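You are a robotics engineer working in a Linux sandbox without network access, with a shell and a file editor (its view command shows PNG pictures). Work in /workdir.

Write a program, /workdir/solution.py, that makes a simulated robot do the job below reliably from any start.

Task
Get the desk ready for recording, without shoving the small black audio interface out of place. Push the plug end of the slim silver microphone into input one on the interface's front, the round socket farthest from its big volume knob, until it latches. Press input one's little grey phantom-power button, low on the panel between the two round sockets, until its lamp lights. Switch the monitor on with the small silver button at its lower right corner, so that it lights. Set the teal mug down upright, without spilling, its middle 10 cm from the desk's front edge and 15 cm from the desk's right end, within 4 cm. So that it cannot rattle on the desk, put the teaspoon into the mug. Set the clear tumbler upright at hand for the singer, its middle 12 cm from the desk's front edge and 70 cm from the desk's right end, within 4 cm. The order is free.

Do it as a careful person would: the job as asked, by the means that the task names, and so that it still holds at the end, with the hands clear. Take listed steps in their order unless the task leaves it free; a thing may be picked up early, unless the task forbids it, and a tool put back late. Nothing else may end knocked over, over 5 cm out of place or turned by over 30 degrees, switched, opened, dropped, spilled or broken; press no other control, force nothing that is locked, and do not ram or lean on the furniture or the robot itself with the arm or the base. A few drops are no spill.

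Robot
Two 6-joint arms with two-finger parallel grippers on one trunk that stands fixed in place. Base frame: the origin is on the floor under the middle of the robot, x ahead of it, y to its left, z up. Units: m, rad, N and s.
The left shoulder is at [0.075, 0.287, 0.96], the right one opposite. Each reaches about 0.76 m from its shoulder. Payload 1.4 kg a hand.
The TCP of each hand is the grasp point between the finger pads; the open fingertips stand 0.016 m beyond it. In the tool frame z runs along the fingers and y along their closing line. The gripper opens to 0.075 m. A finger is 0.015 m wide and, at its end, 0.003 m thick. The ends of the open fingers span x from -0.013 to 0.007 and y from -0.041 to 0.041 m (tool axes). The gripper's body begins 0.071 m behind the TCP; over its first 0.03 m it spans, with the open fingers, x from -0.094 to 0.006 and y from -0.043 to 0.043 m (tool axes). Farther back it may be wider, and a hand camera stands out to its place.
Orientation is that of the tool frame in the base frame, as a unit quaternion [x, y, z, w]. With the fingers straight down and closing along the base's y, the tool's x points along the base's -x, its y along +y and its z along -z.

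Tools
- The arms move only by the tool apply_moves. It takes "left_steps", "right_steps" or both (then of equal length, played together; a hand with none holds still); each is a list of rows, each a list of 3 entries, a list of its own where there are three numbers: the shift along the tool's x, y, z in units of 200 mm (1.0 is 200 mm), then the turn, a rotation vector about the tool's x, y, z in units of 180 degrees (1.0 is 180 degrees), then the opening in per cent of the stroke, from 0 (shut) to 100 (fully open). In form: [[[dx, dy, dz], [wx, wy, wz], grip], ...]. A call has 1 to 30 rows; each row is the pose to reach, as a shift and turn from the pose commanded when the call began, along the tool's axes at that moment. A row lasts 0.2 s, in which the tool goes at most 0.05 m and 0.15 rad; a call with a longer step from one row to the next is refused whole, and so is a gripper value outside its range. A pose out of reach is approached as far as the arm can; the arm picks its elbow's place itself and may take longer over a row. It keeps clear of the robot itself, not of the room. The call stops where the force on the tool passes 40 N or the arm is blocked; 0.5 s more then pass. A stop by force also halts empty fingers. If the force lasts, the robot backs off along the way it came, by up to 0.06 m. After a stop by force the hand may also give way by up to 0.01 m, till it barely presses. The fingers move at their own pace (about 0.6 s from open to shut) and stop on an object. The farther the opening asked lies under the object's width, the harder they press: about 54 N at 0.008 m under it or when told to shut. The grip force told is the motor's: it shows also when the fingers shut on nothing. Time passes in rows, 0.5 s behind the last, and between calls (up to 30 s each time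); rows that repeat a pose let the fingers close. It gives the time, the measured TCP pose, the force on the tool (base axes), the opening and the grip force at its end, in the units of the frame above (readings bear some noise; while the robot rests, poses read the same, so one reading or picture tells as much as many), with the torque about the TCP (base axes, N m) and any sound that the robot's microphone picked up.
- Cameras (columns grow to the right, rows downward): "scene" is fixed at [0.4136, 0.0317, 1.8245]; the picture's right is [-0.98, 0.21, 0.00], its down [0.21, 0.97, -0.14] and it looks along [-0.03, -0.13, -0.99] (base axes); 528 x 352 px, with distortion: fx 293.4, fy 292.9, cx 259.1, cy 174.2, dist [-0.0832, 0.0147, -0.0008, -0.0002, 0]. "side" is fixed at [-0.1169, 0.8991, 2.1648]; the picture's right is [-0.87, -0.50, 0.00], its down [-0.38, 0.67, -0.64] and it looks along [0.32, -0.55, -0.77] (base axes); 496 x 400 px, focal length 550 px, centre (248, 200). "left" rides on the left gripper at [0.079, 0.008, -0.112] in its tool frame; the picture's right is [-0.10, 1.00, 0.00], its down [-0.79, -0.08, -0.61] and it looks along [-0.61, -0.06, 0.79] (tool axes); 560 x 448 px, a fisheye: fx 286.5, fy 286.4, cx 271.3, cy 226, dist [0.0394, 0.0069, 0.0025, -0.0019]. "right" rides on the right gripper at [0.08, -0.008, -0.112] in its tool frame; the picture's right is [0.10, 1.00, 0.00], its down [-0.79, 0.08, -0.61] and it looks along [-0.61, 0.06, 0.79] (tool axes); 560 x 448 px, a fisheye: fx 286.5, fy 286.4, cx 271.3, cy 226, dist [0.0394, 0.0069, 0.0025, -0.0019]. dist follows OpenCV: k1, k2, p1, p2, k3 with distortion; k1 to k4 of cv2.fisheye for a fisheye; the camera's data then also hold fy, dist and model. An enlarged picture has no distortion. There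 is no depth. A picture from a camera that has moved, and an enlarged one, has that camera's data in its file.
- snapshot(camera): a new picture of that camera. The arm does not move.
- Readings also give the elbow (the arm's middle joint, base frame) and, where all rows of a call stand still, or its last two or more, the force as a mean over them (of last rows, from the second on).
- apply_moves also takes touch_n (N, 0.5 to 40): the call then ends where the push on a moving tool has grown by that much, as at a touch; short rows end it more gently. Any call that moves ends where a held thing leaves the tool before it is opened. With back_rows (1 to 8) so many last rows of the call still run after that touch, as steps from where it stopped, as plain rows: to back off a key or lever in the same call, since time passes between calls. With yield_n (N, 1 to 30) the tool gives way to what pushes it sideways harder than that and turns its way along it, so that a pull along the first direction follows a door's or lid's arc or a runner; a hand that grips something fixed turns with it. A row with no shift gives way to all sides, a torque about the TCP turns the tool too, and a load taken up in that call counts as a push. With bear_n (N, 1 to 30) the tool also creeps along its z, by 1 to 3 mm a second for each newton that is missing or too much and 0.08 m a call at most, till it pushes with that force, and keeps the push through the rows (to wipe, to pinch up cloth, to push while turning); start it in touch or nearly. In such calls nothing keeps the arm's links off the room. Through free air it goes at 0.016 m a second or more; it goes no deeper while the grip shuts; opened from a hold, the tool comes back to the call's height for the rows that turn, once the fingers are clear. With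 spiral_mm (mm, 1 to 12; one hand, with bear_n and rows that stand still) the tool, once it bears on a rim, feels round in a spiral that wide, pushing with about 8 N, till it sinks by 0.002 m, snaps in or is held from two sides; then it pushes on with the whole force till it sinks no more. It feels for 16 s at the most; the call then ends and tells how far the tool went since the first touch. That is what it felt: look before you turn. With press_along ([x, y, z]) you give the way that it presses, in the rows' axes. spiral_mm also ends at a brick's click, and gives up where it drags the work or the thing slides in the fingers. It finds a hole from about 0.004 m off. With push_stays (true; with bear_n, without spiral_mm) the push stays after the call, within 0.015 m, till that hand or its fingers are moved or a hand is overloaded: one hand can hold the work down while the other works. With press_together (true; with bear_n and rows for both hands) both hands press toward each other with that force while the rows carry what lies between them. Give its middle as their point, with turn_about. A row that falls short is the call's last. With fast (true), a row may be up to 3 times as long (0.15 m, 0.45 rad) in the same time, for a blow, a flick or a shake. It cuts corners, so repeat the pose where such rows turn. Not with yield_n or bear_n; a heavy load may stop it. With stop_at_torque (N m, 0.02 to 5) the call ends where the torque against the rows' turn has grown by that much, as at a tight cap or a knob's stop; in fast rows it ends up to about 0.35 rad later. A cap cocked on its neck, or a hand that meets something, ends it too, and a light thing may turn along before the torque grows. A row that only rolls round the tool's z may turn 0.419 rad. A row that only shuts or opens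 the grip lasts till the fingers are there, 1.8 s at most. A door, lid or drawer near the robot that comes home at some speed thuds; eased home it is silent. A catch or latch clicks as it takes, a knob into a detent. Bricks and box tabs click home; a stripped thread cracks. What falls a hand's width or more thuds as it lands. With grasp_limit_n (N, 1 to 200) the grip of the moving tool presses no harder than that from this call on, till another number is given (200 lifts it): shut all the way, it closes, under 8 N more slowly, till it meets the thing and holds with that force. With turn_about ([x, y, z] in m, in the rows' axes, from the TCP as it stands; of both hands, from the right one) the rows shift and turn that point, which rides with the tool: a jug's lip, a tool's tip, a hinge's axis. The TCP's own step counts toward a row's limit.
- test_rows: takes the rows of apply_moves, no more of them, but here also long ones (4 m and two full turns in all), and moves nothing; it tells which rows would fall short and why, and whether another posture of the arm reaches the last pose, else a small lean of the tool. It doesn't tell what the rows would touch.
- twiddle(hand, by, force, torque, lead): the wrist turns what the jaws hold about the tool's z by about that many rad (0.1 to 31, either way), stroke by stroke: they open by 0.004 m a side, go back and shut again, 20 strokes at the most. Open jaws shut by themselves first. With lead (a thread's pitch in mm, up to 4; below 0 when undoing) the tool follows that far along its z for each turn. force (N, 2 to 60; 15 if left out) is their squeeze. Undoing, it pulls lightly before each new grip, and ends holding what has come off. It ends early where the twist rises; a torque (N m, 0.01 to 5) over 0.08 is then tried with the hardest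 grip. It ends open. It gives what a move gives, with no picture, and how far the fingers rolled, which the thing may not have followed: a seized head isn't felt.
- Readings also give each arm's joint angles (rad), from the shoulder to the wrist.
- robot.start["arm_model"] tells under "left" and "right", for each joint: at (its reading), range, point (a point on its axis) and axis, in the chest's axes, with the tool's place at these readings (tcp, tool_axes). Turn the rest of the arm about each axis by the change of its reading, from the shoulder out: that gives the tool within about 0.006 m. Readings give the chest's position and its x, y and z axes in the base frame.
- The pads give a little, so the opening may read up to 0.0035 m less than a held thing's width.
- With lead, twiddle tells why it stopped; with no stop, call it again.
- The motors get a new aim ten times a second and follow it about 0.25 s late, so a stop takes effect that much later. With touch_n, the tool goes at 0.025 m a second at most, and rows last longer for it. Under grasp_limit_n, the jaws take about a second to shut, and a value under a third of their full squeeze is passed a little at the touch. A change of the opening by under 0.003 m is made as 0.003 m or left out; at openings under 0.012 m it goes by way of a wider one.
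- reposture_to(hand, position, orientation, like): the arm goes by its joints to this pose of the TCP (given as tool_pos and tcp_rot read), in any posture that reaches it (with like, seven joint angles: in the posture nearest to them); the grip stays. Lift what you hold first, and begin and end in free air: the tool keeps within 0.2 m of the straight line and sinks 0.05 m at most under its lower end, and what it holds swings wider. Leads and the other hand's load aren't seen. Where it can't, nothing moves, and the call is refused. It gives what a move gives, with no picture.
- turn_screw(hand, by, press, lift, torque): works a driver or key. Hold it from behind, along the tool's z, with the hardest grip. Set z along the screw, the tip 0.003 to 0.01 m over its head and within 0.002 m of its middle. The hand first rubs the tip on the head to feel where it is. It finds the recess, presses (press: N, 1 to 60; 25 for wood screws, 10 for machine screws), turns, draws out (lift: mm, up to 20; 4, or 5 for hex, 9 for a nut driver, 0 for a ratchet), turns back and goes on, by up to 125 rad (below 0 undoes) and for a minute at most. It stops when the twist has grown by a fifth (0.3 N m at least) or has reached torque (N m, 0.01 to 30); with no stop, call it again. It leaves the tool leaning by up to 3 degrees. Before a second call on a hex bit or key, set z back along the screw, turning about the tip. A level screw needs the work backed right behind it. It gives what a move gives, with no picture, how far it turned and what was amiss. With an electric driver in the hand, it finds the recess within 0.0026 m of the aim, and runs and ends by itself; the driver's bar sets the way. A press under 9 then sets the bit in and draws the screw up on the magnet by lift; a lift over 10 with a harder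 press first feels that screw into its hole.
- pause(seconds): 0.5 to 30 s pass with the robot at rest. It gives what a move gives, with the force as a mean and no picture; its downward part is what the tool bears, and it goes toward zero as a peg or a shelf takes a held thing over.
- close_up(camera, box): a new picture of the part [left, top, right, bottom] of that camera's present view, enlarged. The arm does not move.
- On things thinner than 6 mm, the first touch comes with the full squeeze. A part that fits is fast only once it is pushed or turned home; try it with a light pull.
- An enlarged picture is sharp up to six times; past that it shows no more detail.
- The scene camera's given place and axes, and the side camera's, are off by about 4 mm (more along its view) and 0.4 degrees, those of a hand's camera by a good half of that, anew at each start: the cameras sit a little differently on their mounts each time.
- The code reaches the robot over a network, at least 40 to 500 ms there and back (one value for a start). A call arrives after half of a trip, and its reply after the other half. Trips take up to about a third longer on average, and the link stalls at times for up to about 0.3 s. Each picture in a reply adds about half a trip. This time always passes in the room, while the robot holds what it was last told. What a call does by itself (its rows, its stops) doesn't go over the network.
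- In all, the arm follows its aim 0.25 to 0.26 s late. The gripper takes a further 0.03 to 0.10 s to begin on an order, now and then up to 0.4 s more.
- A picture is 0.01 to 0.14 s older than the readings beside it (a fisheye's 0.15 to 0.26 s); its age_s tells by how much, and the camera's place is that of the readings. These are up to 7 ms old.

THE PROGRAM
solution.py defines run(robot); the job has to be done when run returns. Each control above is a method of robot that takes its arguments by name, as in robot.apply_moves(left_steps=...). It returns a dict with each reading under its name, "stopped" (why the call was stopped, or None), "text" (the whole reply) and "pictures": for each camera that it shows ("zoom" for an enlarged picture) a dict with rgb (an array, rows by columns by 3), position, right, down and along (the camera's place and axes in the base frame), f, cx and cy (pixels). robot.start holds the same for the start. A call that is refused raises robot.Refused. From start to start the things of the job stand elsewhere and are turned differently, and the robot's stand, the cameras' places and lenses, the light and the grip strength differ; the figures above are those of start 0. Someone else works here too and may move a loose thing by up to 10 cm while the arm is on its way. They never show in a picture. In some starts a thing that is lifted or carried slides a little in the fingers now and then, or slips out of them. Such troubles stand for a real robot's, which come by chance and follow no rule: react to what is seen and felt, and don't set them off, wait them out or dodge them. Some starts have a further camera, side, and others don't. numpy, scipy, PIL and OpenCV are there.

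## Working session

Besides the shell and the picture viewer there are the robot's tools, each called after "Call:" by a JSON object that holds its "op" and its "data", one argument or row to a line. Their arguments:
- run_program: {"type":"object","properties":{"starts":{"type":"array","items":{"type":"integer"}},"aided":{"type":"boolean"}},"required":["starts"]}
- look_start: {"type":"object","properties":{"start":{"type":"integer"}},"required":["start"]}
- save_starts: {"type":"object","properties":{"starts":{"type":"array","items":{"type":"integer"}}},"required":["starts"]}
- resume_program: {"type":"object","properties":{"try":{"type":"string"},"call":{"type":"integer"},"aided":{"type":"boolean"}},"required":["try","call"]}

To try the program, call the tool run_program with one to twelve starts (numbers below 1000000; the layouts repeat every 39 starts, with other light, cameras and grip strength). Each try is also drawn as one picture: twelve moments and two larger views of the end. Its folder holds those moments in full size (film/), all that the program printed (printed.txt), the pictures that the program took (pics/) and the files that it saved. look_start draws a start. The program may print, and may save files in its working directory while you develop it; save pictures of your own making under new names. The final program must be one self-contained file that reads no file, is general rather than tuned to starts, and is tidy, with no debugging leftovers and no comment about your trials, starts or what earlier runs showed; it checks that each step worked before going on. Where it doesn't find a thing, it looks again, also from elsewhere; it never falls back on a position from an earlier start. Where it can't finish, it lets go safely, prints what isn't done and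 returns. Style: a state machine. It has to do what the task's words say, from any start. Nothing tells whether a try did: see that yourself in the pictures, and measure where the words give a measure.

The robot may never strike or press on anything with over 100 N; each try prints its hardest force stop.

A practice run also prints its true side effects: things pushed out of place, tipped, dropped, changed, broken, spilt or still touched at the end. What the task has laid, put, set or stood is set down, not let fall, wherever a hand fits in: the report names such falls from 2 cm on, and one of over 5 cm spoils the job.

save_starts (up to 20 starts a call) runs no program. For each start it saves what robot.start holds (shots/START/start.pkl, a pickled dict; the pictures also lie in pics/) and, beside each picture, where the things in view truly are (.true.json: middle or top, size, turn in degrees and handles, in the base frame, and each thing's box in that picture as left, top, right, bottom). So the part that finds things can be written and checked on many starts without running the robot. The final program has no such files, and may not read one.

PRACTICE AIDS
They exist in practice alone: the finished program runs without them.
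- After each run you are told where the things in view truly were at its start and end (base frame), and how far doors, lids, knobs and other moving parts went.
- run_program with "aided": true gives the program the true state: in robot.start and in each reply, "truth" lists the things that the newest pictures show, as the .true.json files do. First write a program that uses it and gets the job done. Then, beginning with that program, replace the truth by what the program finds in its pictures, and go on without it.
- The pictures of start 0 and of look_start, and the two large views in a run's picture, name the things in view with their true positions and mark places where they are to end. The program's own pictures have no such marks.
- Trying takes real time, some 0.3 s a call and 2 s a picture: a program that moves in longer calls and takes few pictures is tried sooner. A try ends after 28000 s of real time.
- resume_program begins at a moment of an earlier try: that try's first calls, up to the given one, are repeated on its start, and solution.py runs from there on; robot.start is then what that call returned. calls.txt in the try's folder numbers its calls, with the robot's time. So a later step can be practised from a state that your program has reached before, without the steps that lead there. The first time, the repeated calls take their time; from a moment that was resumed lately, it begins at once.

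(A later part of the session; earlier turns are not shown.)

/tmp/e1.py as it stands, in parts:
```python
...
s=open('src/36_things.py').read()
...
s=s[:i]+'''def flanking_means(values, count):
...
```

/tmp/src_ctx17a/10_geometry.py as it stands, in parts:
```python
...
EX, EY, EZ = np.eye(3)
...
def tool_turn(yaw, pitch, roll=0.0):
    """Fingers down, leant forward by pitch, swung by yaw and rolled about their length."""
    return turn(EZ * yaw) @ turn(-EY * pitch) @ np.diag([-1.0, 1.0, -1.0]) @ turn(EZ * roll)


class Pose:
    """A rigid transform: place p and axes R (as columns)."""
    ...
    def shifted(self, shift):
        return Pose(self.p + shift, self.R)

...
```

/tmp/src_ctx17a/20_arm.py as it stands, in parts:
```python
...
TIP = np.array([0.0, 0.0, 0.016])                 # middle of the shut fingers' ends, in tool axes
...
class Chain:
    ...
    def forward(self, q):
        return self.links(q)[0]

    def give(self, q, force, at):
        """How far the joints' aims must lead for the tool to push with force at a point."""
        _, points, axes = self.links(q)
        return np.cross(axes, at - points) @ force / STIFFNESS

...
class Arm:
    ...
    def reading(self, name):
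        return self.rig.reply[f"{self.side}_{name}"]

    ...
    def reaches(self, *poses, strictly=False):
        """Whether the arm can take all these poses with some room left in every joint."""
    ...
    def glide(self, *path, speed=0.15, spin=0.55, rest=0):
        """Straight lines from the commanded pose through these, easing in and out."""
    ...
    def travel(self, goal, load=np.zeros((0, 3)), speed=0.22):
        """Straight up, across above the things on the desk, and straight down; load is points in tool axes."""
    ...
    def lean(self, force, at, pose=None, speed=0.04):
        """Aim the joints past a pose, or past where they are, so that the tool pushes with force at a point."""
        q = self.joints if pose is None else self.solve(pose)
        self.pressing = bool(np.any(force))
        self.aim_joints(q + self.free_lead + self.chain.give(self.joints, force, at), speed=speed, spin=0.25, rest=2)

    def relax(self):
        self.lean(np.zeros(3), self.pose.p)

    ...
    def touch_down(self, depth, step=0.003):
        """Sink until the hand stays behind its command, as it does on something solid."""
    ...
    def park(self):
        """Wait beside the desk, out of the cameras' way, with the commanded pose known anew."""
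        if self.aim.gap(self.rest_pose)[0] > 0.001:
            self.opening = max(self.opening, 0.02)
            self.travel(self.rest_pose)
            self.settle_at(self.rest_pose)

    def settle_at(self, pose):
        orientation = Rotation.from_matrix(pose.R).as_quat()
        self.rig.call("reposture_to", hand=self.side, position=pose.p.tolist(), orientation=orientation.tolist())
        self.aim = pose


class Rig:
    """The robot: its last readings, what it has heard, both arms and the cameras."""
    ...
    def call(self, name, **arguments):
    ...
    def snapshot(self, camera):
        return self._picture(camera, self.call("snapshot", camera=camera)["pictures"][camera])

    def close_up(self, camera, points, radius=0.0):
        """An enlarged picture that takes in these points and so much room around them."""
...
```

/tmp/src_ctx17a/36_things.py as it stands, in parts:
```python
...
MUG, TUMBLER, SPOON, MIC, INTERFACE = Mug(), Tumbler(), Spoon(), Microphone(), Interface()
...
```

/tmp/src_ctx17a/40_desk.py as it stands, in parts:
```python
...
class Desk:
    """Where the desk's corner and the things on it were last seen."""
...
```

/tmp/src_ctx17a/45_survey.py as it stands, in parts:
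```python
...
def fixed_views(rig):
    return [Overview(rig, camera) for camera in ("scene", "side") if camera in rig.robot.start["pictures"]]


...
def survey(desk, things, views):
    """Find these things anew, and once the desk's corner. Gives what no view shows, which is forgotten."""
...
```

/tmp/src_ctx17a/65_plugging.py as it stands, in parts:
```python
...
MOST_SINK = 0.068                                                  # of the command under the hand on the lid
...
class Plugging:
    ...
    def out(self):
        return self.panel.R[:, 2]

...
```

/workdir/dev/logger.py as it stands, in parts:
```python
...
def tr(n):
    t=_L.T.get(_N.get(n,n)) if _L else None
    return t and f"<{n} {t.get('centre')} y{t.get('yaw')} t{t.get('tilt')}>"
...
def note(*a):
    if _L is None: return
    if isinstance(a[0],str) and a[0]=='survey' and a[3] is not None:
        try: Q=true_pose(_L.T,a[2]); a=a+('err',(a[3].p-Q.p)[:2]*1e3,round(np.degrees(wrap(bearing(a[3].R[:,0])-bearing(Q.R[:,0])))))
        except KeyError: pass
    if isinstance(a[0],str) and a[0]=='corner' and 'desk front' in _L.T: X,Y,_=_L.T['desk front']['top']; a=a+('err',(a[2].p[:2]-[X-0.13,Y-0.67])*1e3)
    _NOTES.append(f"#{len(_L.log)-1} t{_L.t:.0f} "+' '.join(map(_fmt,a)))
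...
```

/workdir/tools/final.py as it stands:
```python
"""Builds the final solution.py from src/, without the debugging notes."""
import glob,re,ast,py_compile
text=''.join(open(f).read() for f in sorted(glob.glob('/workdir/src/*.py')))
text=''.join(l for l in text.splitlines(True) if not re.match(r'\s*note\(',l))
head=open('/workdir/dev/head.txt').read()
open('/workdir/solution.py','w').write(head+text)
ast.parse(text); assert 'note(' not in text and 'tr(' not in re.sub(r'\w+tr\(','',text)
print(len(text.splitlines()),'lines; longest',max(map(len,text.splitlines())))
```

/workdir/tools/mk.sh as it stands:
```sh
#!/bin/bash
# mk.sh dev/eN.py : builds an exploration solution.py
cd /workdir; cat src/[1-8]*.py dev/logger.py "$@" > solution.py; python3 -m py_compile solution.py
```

```bash
cd /workdir && cat src/20_arm.py
```

```text
# ---------------------------------------------------------------- arms

JOINTS = [0, 1, 3, 4, 5, 6]
STIFFNESS = np.array([80.0, 80.0, 80.0, 10.0, 10.0, 10.0])       # N m / rad
FRICTION_LAG = np.array([3.0, 13.0, 8.0, 6.0, 6.0, 4.0]) * 1e-3  # rad a sliding joint trails by
LEAST_BEND, STRETCHED_BEND = 0.58, 0.2            # of the elbow; near straight, its friction reads as a large force
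LEEWAY_STEP, MOST_LEEWAY = 0.008, 0.024           # by which plans may cut into the margins kept for errors
STROKE = 0.075
ROW_TIME = 0.2
TRAVEL_HEIGHT = DESK_HEIGHT + 0.15                # over all that stands on the desk's front part
TIP = np.array([0.0, 0.0, 0.016])                 # middle of the shut fingers' ends, in tool axes

# Points on the outside of one finger (y from its inner face) and of the rest of the hand, in tool axes.
BLADE = np.array([[5, 3, 16], [-5, 3, 16], [5, 5, 3], [-16, 5, 3], [5, 8, -9], [-28, 8, -9], [5, 15, -33],
                  [-22, 15, -33], [-50, 10, -33], [5, 30, -65], [-30, 30, -65], [-70, 10, -50], [-94, 10, -65]]) / 1000
HOUSING = np.array([[x, side * y, z] for side in (-1, 1) for x, y, z in (
    (10, 43, -75), (-44, 43, -75), (-97, 43, -75), (10, 15, -75), (-97, 15, -75), (-98, 20, -120),
    (30, 8, -130), (55, 8, -130), (78, 20, -130), (90, 20, -115), (104, 20, -133),
    (-14, 20, -160), (-76, 20, -160), (-5, 40, -210), (-105, 40, -200), (-44, 62, -200))]) / 1000
BODY_MARGIN = np.interp(HOUSING[:, 2], (-0.2, -0.11, -0.075), (0.014, 0.017, 0.034))


class Setback(Exception):
    """A step did not work out; the state machine decides what comes next."""


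class NoWay(Setback):
    """No plan was found within the present margins."""


class OutOfSight(Setback):
    """A picture does not show what was sought in it."""

    def __init__(self, thing):
        super().__init__(f"{thing.name} is not in sight")
        self.thing = thing


def hand_shape(opening):
    finger = BLADE + [0, opening / 2, 0]
    return np.vstack([finger, finger * [1, -1, 1], HOUSING])


class Chain:
    """Forward and inverse kinematics of one arm."""

    def __init__(self, model, chest):
        self.rest = np.array(model["at"])[JOINTS]
        self.low, self.high = np.array(model["range"])[JOINTS].T
        self.low[2] = max(self.low[2], LEAST_BEND)
        self.points = chest(np.array(model["point"])[JOINTS])
        self.axes = unit(np.array(model["axis"])[JOINTS]) @ chest.R.T
        self.tool = chest @ Pose(model["tcp"], squared_up(np.array(model["tool_axes"]).T))
        self.base = self.points[0]

    def links(self, q):
        """The tool's pose, and a point on and the direction of each joint's axis."""
        R, t, points, axes = np.eye(3), np.zeros(3), [], []
        for point, axis, angle in zip(self.points, self.axes, q - self.rest):
            points.append(R @ point + t)
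            axes.append(R @ axis)
            R = R @ turn(axis * angle)
            t = points[-1] - R @ point
        return Pose(t, R) @ self.tool, np.array(points), np.array(axes)

    def forward(self, q):
        return self.links(q)[0]

    def give(self, q, force, at):
        """How far the joints' aims must lead for the tool to push with force at a point."""
        _, points, axes = self.links(q)
        return np.cross(axes, at - points) @ force / STIFFNESS

    def nearest(self, pose, seed=None, margin=0.0, lever=0.2):
        """The joint angles that come nearest to a pose, and by how much they miss it; lever (m) weighs the turn."""
        if seed is None:
            swing = (bearing(pose.p - self.base) - bearing(self.tool.p - self.base)) * self.axes[0, 2]
            seed = np.array([self.rest[0] + swing, 0.6, 1.5, 0.5, 1.57, 0.0])
        low, high = self.low + margin, self.high - margin
        q = np.clip(seed, low, high)
        for _ in range(40):
            tool, points, axes = self.links(q)
            miss = np.r_[pose.p - tool.p, lever * turn_of(pose.R @ tool.R.T)]
            jac = np.vstack([np.cross(axes, tool.p - points).T, lever * axes.T])
            for _ in range(2):
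                step = np.linalg.solve(jac.T @ jac + 1e-5 * np.eye(6), jac.T @ miss)
                jac[:, ((q <= low) & (step < 0)) | ((q >= high) & (step > 0))] = 0
            if np.abs(step).max() < 2e-5:
                break
            q = np.clip(q + step * min(1.0, 0.4 / np.abs(step).max()), low, high)
        return q, np.linalg.norm(miss)

    def solve(self, pose, seed=None, margin=0.0):
        """Joint angles for a pose, or None where the arm cannot take it."""
        q, miss = self.nearest(pose, seed, margin)
        return q if miss < 0.001 else None


class Arm:
    """One arm. It keeps track of the commanded pose, which the soft joints trail."""

    def __init__(self, rig, side):
        self.rig, self.side = rig, side
        self.sign = 1.0 if side == "left" else -1.0
        start = rig.reply
        chest = Pose(start["chest position"], squared_up(np.array(start["chest axes"]).T))
        self.chain = Chain(start["arm_model"][side], chest)
        self.aim = self.pose
        self.opening = self.width
        self.sliding = np.zeros(6)          # the way each joint last slid
        self.free_lead = np.zeros(6)        # the joints' lead when the hand last hung free
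        self.way_in = np.zeros(6)           # how far each joint goes in a run-up
        self.pressing = False
        self.mount = self.pose.inverse() @ Picture(start["pictures"][side]).pose
        self.rest_pose = Pose([0.0, self.sign * 0.62, 1.0], tool_turn(self.sign * 120 * DEGREE, 0))

    def reading(self, name):
        return self.rig.reply[f"{self.side}_{name}"]

    @property
    def pose(self):
        return Pose(self.reading("tool_pos"), Rotation.from_quat(self.reading("tcp_rot")).as_matrix())

    @property
    def width(self):
        return float(self.reading("gripper_width"))

    @property
    def holds(self):
        """Whether the fingers were told to shut and have something between them."""
        return self.opening == 0 and self.width > 0.0009

    @property
    def joints(self):
        read = np.array(self.reading("joint angles"))[JOINTS]
        solved = self.chain.solve(self.pose, read)
        return read if solved is None or np.abs(solved - read).max() > 0.02 else solved

    def outward(self, point):
        """The direction from the shoulder to a point, as an angle."""
        return bearing(point - self.chain.base)

    def meets_body(self, pose, leeway):
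        """Whether the hand would come too near the shoulder, or the slab that bears both arms."""
        x, y, z = (pose(HOUSING) - self.chain.base).T
        shoulder = x ** 2 + y ** 2 + np.maximum(z - 0.06, 0) ** 2 < 0.08 ** 2
        beyond = np.array([x - 0.10 + leeway, self.sign * y - 0.13, z + 0.059])
        return bool(np.any(shoulder | (np.linalg.norm(np.maximum(beyond, 0), axis=0) < BODY_MARGIN)))

    def reaches(self, *poses, strictly=False):
        """Whether the arm can take all these poses with some room left in every joint."""
        q, leeway = None, min(self.rig.leeway, 0.0) if strictly else self.rig.leeway
        for pose in poses:
            q = None if self.meets_body(pose, leeway) else self.chain.solve(pose, q, margin=0.075 - 3 * leeway)
            if q is None:
                return False
        return True

    def solve(self, pose, seed=None):
        q = self.chain.solve(pose, self.joints if seed is None else seed)
        if q is None:
            q = self.chain.solve(pose)
        if q is None:
            raise Setback(f"the {self.side} arm cannot reach {np.round(pose.p, 2)}")
        return q

    def aimed_joints(self):
        return self.chain.nearest(self.aim, self.joints)[0]

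    def lead(self):
        """How far the joints' aims lie ahead of the joints."""
        return self.aimed_joints() - self.joints

    def hanging_lead(self):
        """The present lead, which must not come from touching something unawares."""
        lead = self.lead()
        if not self.pressing and np.any(np.abs(lead) > FRICTION_LAG + 0.045):
            raise Setback(f"the {self.side} hand has run into something")
        return lead

    def within_range(self, q):
        """The pose of the joint angles nearest to these that the arm can take."""
        return self.chain.forward(np.clip(q, self.chain.low + 0.003, self.chain.high - 0.003))

    def play(self, poses, **options):
        """Command one pose a row."""
        before = self.joints
        for first in range(0, len(poses), 30):
            chunk = poses[first:first + 30]
            back = self.aim.inverse()
            grip = float(np.clip(100 * self.opening / STROKE, 0, 100))
            rows = [[(step.p / 0.2).tolist(), (turn_of(step.R) / np.pi).tolist(), grip]
                    for step in (back @ pose for pose in chunk)]
            reply = self.rig.call("apply_moves", **{f"{self.side}_steps": rows}, **options)
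            short = re.search(r"out of reach.*?row (\d+)", reply["text"])
            self.aim = chunk[int(short[1]) - 1 if short else -1]
            if reply["stopped"]:
                for arm in self.rig.arms.values():
                    arm.aim, arm.pressing = arm.pose, False
            if short:
                self.rig.leeway = max(self.rig.leeway - LEEWAY_STEP, -LEEWAY_STEP)
            if reply["stopped"] or short:
                self.sliding = np.zeros(6)
                raise Setback(f"the {self.side} arm stopped early: {reply['stopped'] or 'out of reach'}")
        moved = self.joints - before
        self.sliding = np.where(np.abs(moved) > 0.003, np.sign(moved), self.sliding)

    def glide(self, *path, speed=0.15, spin=0.55, rest=0):
        """Straight lines from the commanded pose through these, easing in and out."""
        bend = min(self.joints[2], self.chain.nearest(path[-1], self.joints)[0][2])
        path, speed = [self.aim, *path], speed * np.clip(bend / LEAST_BEND, 0.4, 1.0) ** 2
        times = [max(d / speed, a / spin) for d, a in (u.gap(v) for u, v in zip(path, path[1:]))]
        clock = np.r_[0.0, np.cumsum(np.maximum(times, 1e-6))]
        ramp = 2 if clock[-1] > 3 * ROW_TIME else 0
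        pace = np.convolve(np.ones(int(np.ceil(clock[-1] / ROW_TIME))), np.ones(ramp + 1))
        poses = []
        for place in np.interp(np.cumsum(pace) / pace.sum() * clock[-1], clock, np.arange(len(path))):
            i = min(int(place), len(path) - 2)
            poses.append(path[i].toward(path[i + 1], place - i))
        self.play(poses + poses[-1:] * rest)

    def joint_path(self, start, end):
        count = int(np.abs(end - start).max() / 0.08) + 1
        return [self.within_range(start + (end - start) * (i + 1) / count) for i in range(count)]

    def aim_joints(self, q, **pace):
        self.glide(*self.joint_path(self.aimed_joints(), q), **pace)

    def column(self, q, rise):
        """Joint angles on the way straight up; the wrist gives where it cannot keep its turn."""
        start, way = self.chain.forward(q), [q]
        for height in np.linspace(0, rise, int(rise / 0.02) + 2)[1:]:
            way.append(self.chain.nearest(start.shifted(height * EZ), way[-1], margin=0.01, lever=0.04)[0])
        return way

    def travel(self, goal, load=np.zeros((0, 3)), speed=0.22):
        """Straight up, across above the things on the desk, and straight down; load is points in tool axes."""
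        shape = np.vstack([hand_shape(self.opening), load])
        ends = self.aimed_joints(), self.solve(goal, self.chain.nearest(goal)[0])
        rises = [TRAVEL_HEIGHT - self.chain.forward(q)(shape)[:, 2].min() for q in ends]
        for extra in np.arange(0, 0.13, 0.03):
            up, down = (self.column(q, max(rise + extra, 0)) for q, rise in zip(ends, rises))
            across = self.joint_path(up[-1], down[-1])
            if all(pose(shape)[:, 2].min() > TRAVEL_HEIGHT - 0.01 and not self.meets_body(pose, self.rig.leeway)
                   for pose in across):
                break
        if rises[0] + extra > 0:
            self.glide(*map(self.chain.forward, up), speed=min(speed, 0.15))
        self.glide(*across, speed=speed)
        self.glide(*map(self.chain.forward, down[::-1]), speed=min(speed, 0.15), rest=1)

    def follow(self, path, **pace):
        """Take the hand itself along a path: the present lead, which bears any load, is kept."""
        q, lead, aims = self.joints, self.hanging_lead(), []
        for pose in path:
            q = self.solve(pose, q)
            aims.append(self.within_range(q + lead))
        self.glide(*aims, **pace)

    def step_to(self, pose, speed=0.05, lead=None, brisk=False):
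        """A short, exact move: the lead is kept, but for the friction of the joints that turn round."""
        q = self.joints
        target = self.solve(pose, q)
        way = np.where(np.abs(target - q) > 0.002, np.sign(target - q), self.sliding)
        lead = (self.hanging_lead() if lead is None else lead) + (way - self.sliding) * FRICTION_LAG
        if brisk:
            self.play([self.within_range(q + share * (target - q) + lead) for share in (0.5, 0.85, 1, 1)])
        else:
            self.glide(self.within_range(q + lead), self.within_range(target + lead), speed=speed, spin=0.4, rest=1)
        self.sliding = way

    def run_up(self, pose):
        """Come to a pose with all joints sliding, so that friction errs alike each time."""
        aim = self.solve(pose) + self.free_lead
        self.glide(self.within_range(aim - self.way_in), speed=0.06, rest=1)
        self.play([self.within_range(aim - self.way_in * max(1 - row / 7, 0)) for row in range(1, 9)])
        self.sliding = np.sign(self.way_in)

    def miss(self, pose, point, way):
        """How far a point of the tool lies from its place at a pose, sideways to a direction."""
        off = self.pose(point) - pose(point)
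        return off - way * (off @ way)

    def line_up(self, pose, way, point, tolerance):
        """Run up to a pose in free air, from which the hand is to go on along a way, till a point of it is in line."""
        q = self.solve(pose)
        onward = self.solve(pose.shifted(0.01 * way), q) - q
        self.way_in = np.where(onward < 0, -1, 1) * np.maximum(np.abs(onward), 0.012 + 2 * FRICTION_LAG)
        self.free_lead = self.hanging_lead()
        for gain in (1.0, 0.7, 0.6, 0.5, 0.5, 0.5):
            self.run_up(pose)
            self.free_lead += gain * (self.hanging_lead() - self.free_lead)
            note("  line", (self.pose(point) - pose(point)) * 1e3)
            if np.linalg.norm(self.miss(pose, point, way)) < tolerance:
                break

    def poise(self):
        """Note the lead that the hand needs while it touches nothing."""
        self.free_lead = self.lead()

    def lean(self, force, at, pose=None, speed=0.04):
        """Aim the joints past a pose, or past where they are, so that the tool pushes with force at a point."""
        q = self.joints if pose is None else self.solve(pose)
        self.pressing = bool(np.any(force))
        self.aim_joints(q + self.free_lead + self.chain.give(self.joints, force, at), speed=speed, spin=0.25, rest=2)

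    def relax(self):
        self.lean(np.zeros(3), self.pose.p)

    def draw_back(self, pose, **pace):
        """Stop pushing, after a run-up, and go straight to a pose in free air."""
        self.pressing, self.sliding = False, np.sign(self.way_in)
        self.step_to(pose, lead=self.free_lead, **pace)

    def touch_down(self, depth, step=0.003):
        """Sink until the hand stays behind its command, as it does on something solid."""
        start, height = self.aim, self.pose.p[2]
        self.poise()
        for sunk in np.arange(step, depth + step, step):
            self.glide(start.shifted(-sunk * EZ), speed=0.03, rest=1)
            if self.pose.p[2] - (height - sunk) > 0.004:
                return
        raise Setback(f"the {self.side} hand felt nothing under it")

    @contextmanager
    def stretched(self):
        """Let the elbow go nearly straight for a while."""
        self.chain.low[2] = STRETCHED_BEND
        try:
            yield
        finally:
            self.chain.low[2] = LEAST_BEND

    def grip(self, opening, **options):
        self.opening = opening
        self.play([self.aim] * 2, **options)

    def park(self):
        """Wait beside the desk, out of the cameras' way, with the commanded pose known anew."""
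        if self.aim.gap(self.rest_pose)[0] > 0.001:
            self.opening = max(self.opening, 0.02)
            self.travel(self.rest_pose)
            self.settle_at(self.rest_pose)

    def settle_at(self, pose):
        orientation = Rotation.from_matrix(pose.R).as_quat()
        self.rig.call("reposture_to", hand=self.side, position=pose.p.tolist(), orientation=orientation.tolist())
        self.aim = pose


class Rig:
    """The robot: its last readings, what it has heard, both arms and the cameras."""

    def __init__(self, robot):
        self.robot, self.reply, self.heard, self.leeway = robot, robot.start, "", 0.0
        self.scene_error = np.zeros(3)      # of the scene camera's stated place, as the hands find it
        self.left, self.right = Arm(self, "left"), Arm(self, "right")
        self.arms = {"left": self.left, "right": self.right}

    def call(self, name, **arguments):
        try:
            reply = getattr(self.robot, name)(**arguments)
        except self.robot.Refused as refusal:
            raise Setback(f"{name} was refused: {refusal}") from None
        if "left_tool_pos" in reply:
            self.reply = reply
        self.heard += f"{reply.get('heard', '')} "
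        return reply

    def lens(self, camera):
        """A camera as it stands now, for working out where things will show."""
        lens = Picture(self.robot.start["pictures"][camera])
        if camera in self.arms:
            lens.pose = self.arms[camera].pose @ self.arms[camera].mount
        elif camera == "scene":
            lens.pose = lens.pose.shifted(self.scene_error)
        return lens

    def _picture(self, camera, data):
        return Picture(data, self.lens(camera).pose.p)

    def snapshot(self, camera):
        return self._picture(camera, self.call("snapshot", camera=camera)["pictures"][camera])

    def close_up(self, camera, points, radius=0.0):
        """An enlarged picture that takes in these points and so much room around them."""
        lens = self.lens(camera)
        around = np.vstack([lens.pose.R.T[:2], -lens.pose.R.T[:2]]) * radius
        pixels = lens.pixel(np.reshape(points, (-1, 1, 3)) + around).reshape(-1, 2)
        low, high = np.maximum(pixels.min(0), 0), np.minimum(pixels.max(0), lens.size)
        if np.any(high - low < 8):
            raise Setback(f"the {camera} camera does not cover {np.round(np.mean(np.atleast_2d(points), 0), 2)}")
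        box = [int(v) for v in np.r_[np.floor(low), np.ceil(high)]]
        return self._picture(camera, self.call("close_up", camera=camera, box=box)["pictures"]["zoom"])
```

```bash
cd /workdir && cat > /tmp/t77.py <<'E'
import pickle,glob,numpy as np,os,sys
for d in sys.argv[1:]:
    L=pickle.load(open(d+'/log.pkl','rb'))
    idx=[i for i,(n,k,r) in enumerate(L) if 'bear_on_lid' in r.get('by',[])]
    i0=idx[0]; t0=L[i0][2]['time']; last=None; out=[]
    for i in range(i0,len(L)):
        n,k,r=L[i]
        by=r.get('by',[])
        if i>i0 and 'right_steps' in k and 'bear_on_lid' not in by: break
        key=[b for b in by if b in ('press','reach_for_microphone','pick_microphone','look_in_hand','approach','enter','latch','press_phantom','plug_microphone','steady_interface')][:1]
        if 'time' in r:
            if key!=last: out.append('%s@%.0f'%(key[0] if key else '?',r['time']-t0)); last=key
    print(d[-8:],' '.join(out))
E
python3 /tmp/t77.py runs/069_* runs/068_*
```

```text
start332 steady_interface@0 press_phantom@8 press@14 press_phantom@36 reach_for_microphone@38 pick_microphone@47 approach@57 enter@68 latch@73 plug_microphone@78
start333 steady_interface@0 press_phantom@8 press@15 press_phantom@26 reach_for_microphone@28 pick_microphone@37 approach@47 enter@54 latch@145 plug_microphone@150
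start335 steady_interface@0 press_phantom@9 press@15 press_phantom@42 reach_for_microphone@44 pick_microphone@54 approach@65 enter@76 latch@83 plug_microphone@86
start336 steady_interface@0 press_phantom@9 press@16 press_phantom@44 reach_for_microphone@46 pick_microphone@56 approach@68 enter@80 latch@87 plug_microphone@90
start337 steady_interface@0 press_phantom@9 press@16 press_phantom@40 reach_for_microphone@42 pick_microphone@52 approach@63 enter@74 latch@126 plug_microphone@130
start338 steady_interface@0 press_phantom@9 press@16 press_phantom@31 reach_for_microphone@33 pick_microphone@43 approach@53 enter@64 latch@70 plug_microphone@73
start339 steady_interface@0 press_phantom@9 press@16 press_phantom@31 reach_for_microphone@33 pick_microphone@44 approach@57 enter@66 latch@73 plug_microphone@77
start340 steady_interface@0 press_phantom@9 press@16 press_phantom@36 reach_for_microphone@38 pick_microphone@48 approach@59 enter@67 latch@73 plug_microphone@77
start341 steady_interface@0 press_phantom@10 press@17 press_phantom@39 reach_for_microphone@41 pick_microphone@52 approach@64 enter@74 latch@80 plug_microphone@84
start342 steady_interface@0 press_phantom@9 press@16 press_phantom@43 reach_for_microphone@45 pick_microphone@56 approach@68 enter@81 latch@88 plug_microphone@95
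start343 steady_interface@0 press_phantom@9 press@15 press_phantom@50 press@58 press_phantom@74 reach_for_microphone@76 pick_microphone@85 approach@96 enter@106 latch@112 plug_microphone@115
start344 steady_interface@0 press_phantom@8 press@15 press_phantom@33 reach_for_microphone@35 pick_microphone@44 approach@54 enter@65 plug_microphone@192 ?@209 reach_for_microphone@222 pick_microphone@226 approach@237 enter@244 latch@250 plug_microphone@253
start312 steady_interface@0 press_phantom@9 press@15 press_phantom@28 reach_for_microphone@30 pick_microphone@40 approach@51 enter@59 latch@93 plug_microphone@98
start318 steady_interface@0 press_phantom@9 press@16 press_phantom@29 reach_for_microphone@32 pick_microphone@42 approach@53 enter@66 latch@72 plug_microphone@77
start319 steady_interface@0 press_phantom@9 press@15 press_phantom@42 reach_for_microphone@44 pick_microphone@54 approach@64 enter@76 latch@89 plug_microphone@92
start320 steady_interface@0 press_phantom@9 press@16 press_phantom@52 reach_for_microphone@54 pick_microphone@64 approach@74 enter@82 latch@95 plug_microphone@100
start321 steady_interface@0 press_phantom@9 press@17 press_phantom@36 reach_for_microphone@38 pick_microphone@49 approach@62 enter@80 latch@121 plug_microphone@124
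start322 steady_interface@0 press_phantom@8 press@14 press_phantom@33 reach_for_microphone@36 pick_microphone@45 approach@56 enter@67 latch@107 plug_microphone@111
start324 steady_interface@0 press_phantom@9 press@16 press_phantom@32 reach_for_microphone@34 pick_microphone@44 approach@54 enter@65 latch@78 plug_microphone@83
start325 steady_interface@0 press_phantom@9 press@17 press_phantom@36 reach_for_microphone@39 pick_microphone@50 approach@64 enter@78 latch@153 plug_microphone@156
start326 steady_interface@0 press_phantom@8 press@15 press_phantom@34 reach_for_microphone@37 pick_microphone@46 approach@57 enter@65 latch@80 plug_microphone@84
start327 steady_interface@0 press_phantom@9 press@15 press_phantom@30 press@39 press_phantom@65 reach_for_microphone@67 pick_microphone@77 approach@88 enter@99 latch@112 plug_microphone@115
start328 steady_interface@0 press_phantom@9 press@16 press_phantom@34 reach_for_microphone@36 pick_microphone@47 approach@58 enter@71 latch@85 plug_microphone@89
start329 steady_interface@0 press_phantom@9 press@16 press_phantom@46 reach_for_microphone@48 pick_microphone@57 approach@68 enter@80 latch@101 plug_microphone@105
```

```bash
cd /workdir
cat > dev/e_lean.py <<'E'
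SIDE=0.2
def main(robot):
    rig=Rig(robot); desk=Desk()
    for a in rig.arms.values(): a.settle_at(a.pose)
    for a in rig.arms.values(): a.park()
    survey(desk,(INTERFACE,),fixed_views(rig))
    arm,panel=rig.right,desk.panel()
    spot = panel([0.072, 0.0215, -0.035])
    turns = (tool_turn(*np.radians([yaw, 70 - 0.3 * yaw, 38])) for yaw in range(80, 35, -5))
    poses = (Pose(spot - R @ TIP, R) for R in turns)
    pose = next((pose for pose in poses if arm.reaches(pose.shifted([0.008, 0.008, 0.045]), pose)), None)
    arm.opening = 0.0
    arm.travel(pose.shifted(0.045 * EZ))
    arm.glide(pose.shifted(0.03 * EZ), speed=0.03, rest=2)
    arm.touch_down(0.056, 0.004)
    way=-EZ+SIDE*panel.R[:,0]; joints=arm.joints
    sink = (arm.chain.forward(joints).p - arm.chain.forward(joints + arm.chain.give(joints, way, arm.pose(TIP))).p)[2]
    for f in (3,13):
        try: arm.lean(min(f,MOST_SINK/sink)*way,arm.pose(TIP))
        except Setback as e: note('SETBACK',e)
    rig.call('pause',seconds=1)
    rig.close_up('scene',panel([0.04,0,0]),0.15); t0=robot.t; p0=arm.pose(TIP)
    note('hold',min(13,MOST_SINK/sink),(p0-spot)*1e3,np.array(arm.reading('wrist_force')),tr('box'))
    while robot.t-t0<450:
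        rig.call('pause',seconds=15)
        d=(arm.pose(TIP)-p0)*1e3
        note('z',d)
        if d[2]<-5: break
    rig.close_up('scene',panel([0.04,0,0]),0.15)
    note('RESULT','COL' if d[2]<-5 else 'ok',round(robot.t-t0),d,tr('box'))
    arm.relax(); arm.glide(arm.aim.shifted(0.04*EZ),speed=0.06)
    arm.park(); rig.snapshot('scene')
E
tools/mk.sh dev/e_lean.py; cat dev/logger.py
```

```text
import pickle,inspect,traceback,time as _time
_L=None; _NOTES=[]
class _Logged:
    def __init__(s,robot): s._r=robot; s.start=robot.start; s.Refused=robot.Refused; s.log=[('start',{},robot.start)]; s.T={}; s.T.update(truth(robot.start)); s.t=0
    def __getattr__(s,name):
        f=getattr(s._r,name)
        def g(**k):
            try: r=f(**k)
            except s.Refused as e: note('REFUSED',name,str(e)[:200]); s.log.append((name,k,{'refused':str(e)})); raise
            st=[fr.function for fr in inspect.stack(0)[1:9]]
            q=dict(r); q['by']=st; s.T.update(truth(r)); s.t=r.get('time',s.t)
            if name not in('close_up','snapshot'): q.pop('pictures',None)
            s.log.append((name,k,q))
            if r.get('heard') or r.get('stopped'): note('  !',r.get('heard',''),r.get('stopped') or '',st[2:6])
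            return r
        return g
def truth(r): return {t['name']:t for t in r.get('truth',[])}
np.set_printoptions(precision=3, suppress=True, linewidth=200)
D=np.radians
def true_pose(T,th):
    if th is MUG:
        t=T['mug']; h=heading(D(t['yaw'])); return Pose(np.r_[(np.array(t['centre'])-0.019*h)[:2],0.823],turn(EZ*D(t['yaw'])))
    if th is TUMBLER: return Pose(np.r_[T['tumbler']['centre'][:2],0.82],np.eye(3))
    if th is SPOON: return Pose(T['teaspoon']['centre'],turn(EZ*D(T['teaspoon']['yaw'])))
    if th is MIC: return Pose(T['condenser microphone']['centre'],np.eye(3))
    t=T['audio interface']; return Pose(t['centre'],turn(EZ*D(t['yaw']+90)))
_N={'mug':'mug','tum':'tumbler','spoon':'teaspoon','mic':'condenser microphone','box':'audio interface'}
def tr(n):
    t=_L.T.get(_N.get(n,n)) if _L else None
    return t and f"<{n} {t.get('centre')} y{t.get('yaw')} t{t.get('tilt')}>"
def _fmt(a):
    if isinstance(a,Picture): return ''
    if isinstance(a,Thing): return a.name[4:]
    if isinstance(a,Pose): return f"{a.p.round(3)}y{np.degrees(bearing(a.R[:,0])):.0f}"
    if isinstance(a,np.ndarray): return str(a.round(1) if np.abs(a).max()>1.5 else a.round(4)).replace('  ',' ')
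    if isinstance(a,float): return f"{a:.3g}"
    return str(a)
def note(*a):
    if _L is None: return
    if isinstance(a[0],str) and a[0]=='survey' and a[3] is not None:
        try: Q=true_pose(_L.T,a[2]); a=a+('err',(a[3].p-Q.p)[:2]*1e3,round(np.degrees(wrap(bearing(a[3].R[:,0])-bearing(Q.R[:,0])))))
        except KeyError: pass
    if isinstance(a[0],str) and a[0]=='corner' and 'desk front' in _L.T: X,Y,_=_L.T['desk front']['top']; a=a+('err',(a[2].p[:2]-[X-0.13,Y-0.67])*1e3)
    _NOTES.append(f"#{len(_L.log)-1} t{_L.t:.0f} "+' '.join(map(_fmt,a)))
def run(robot):
    global _L
    _L=_Logged(robot); t0=_time.time()
    try: main(_L)
    except Exception: _NOTES.append(traceback.format_exc()); print(_NOTES[-1][-300:])
    finally:
        note('end real',_time.time()-t0,'cpu',_time.process_time())
        pickle.dump(_L.log,open('log.pkl','wb')); open('notes.txt','w').write('\n'.join(_NOTES)+'\n')
def begin(robot,things=None):
    rig=Rig(robot); desk=Desk()
    for a in rig.arms.values(): a.settle_at(a.pose)
    for a in rig.arms.values(): a.park(); calibrate(rig,a)
    survey(desk,things or (INTERFACE,MUG,TUMBLER,SPOON,MIC),fixed_views(rig))
    if 'desk front' in robot.T: X,Y,_=robot.T['desk front']['top']; note('corner err',(desk.corner.p[:2]-[X-0.13,Y-0.67])*1e3,desk.corner)
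    return rig,desk
```

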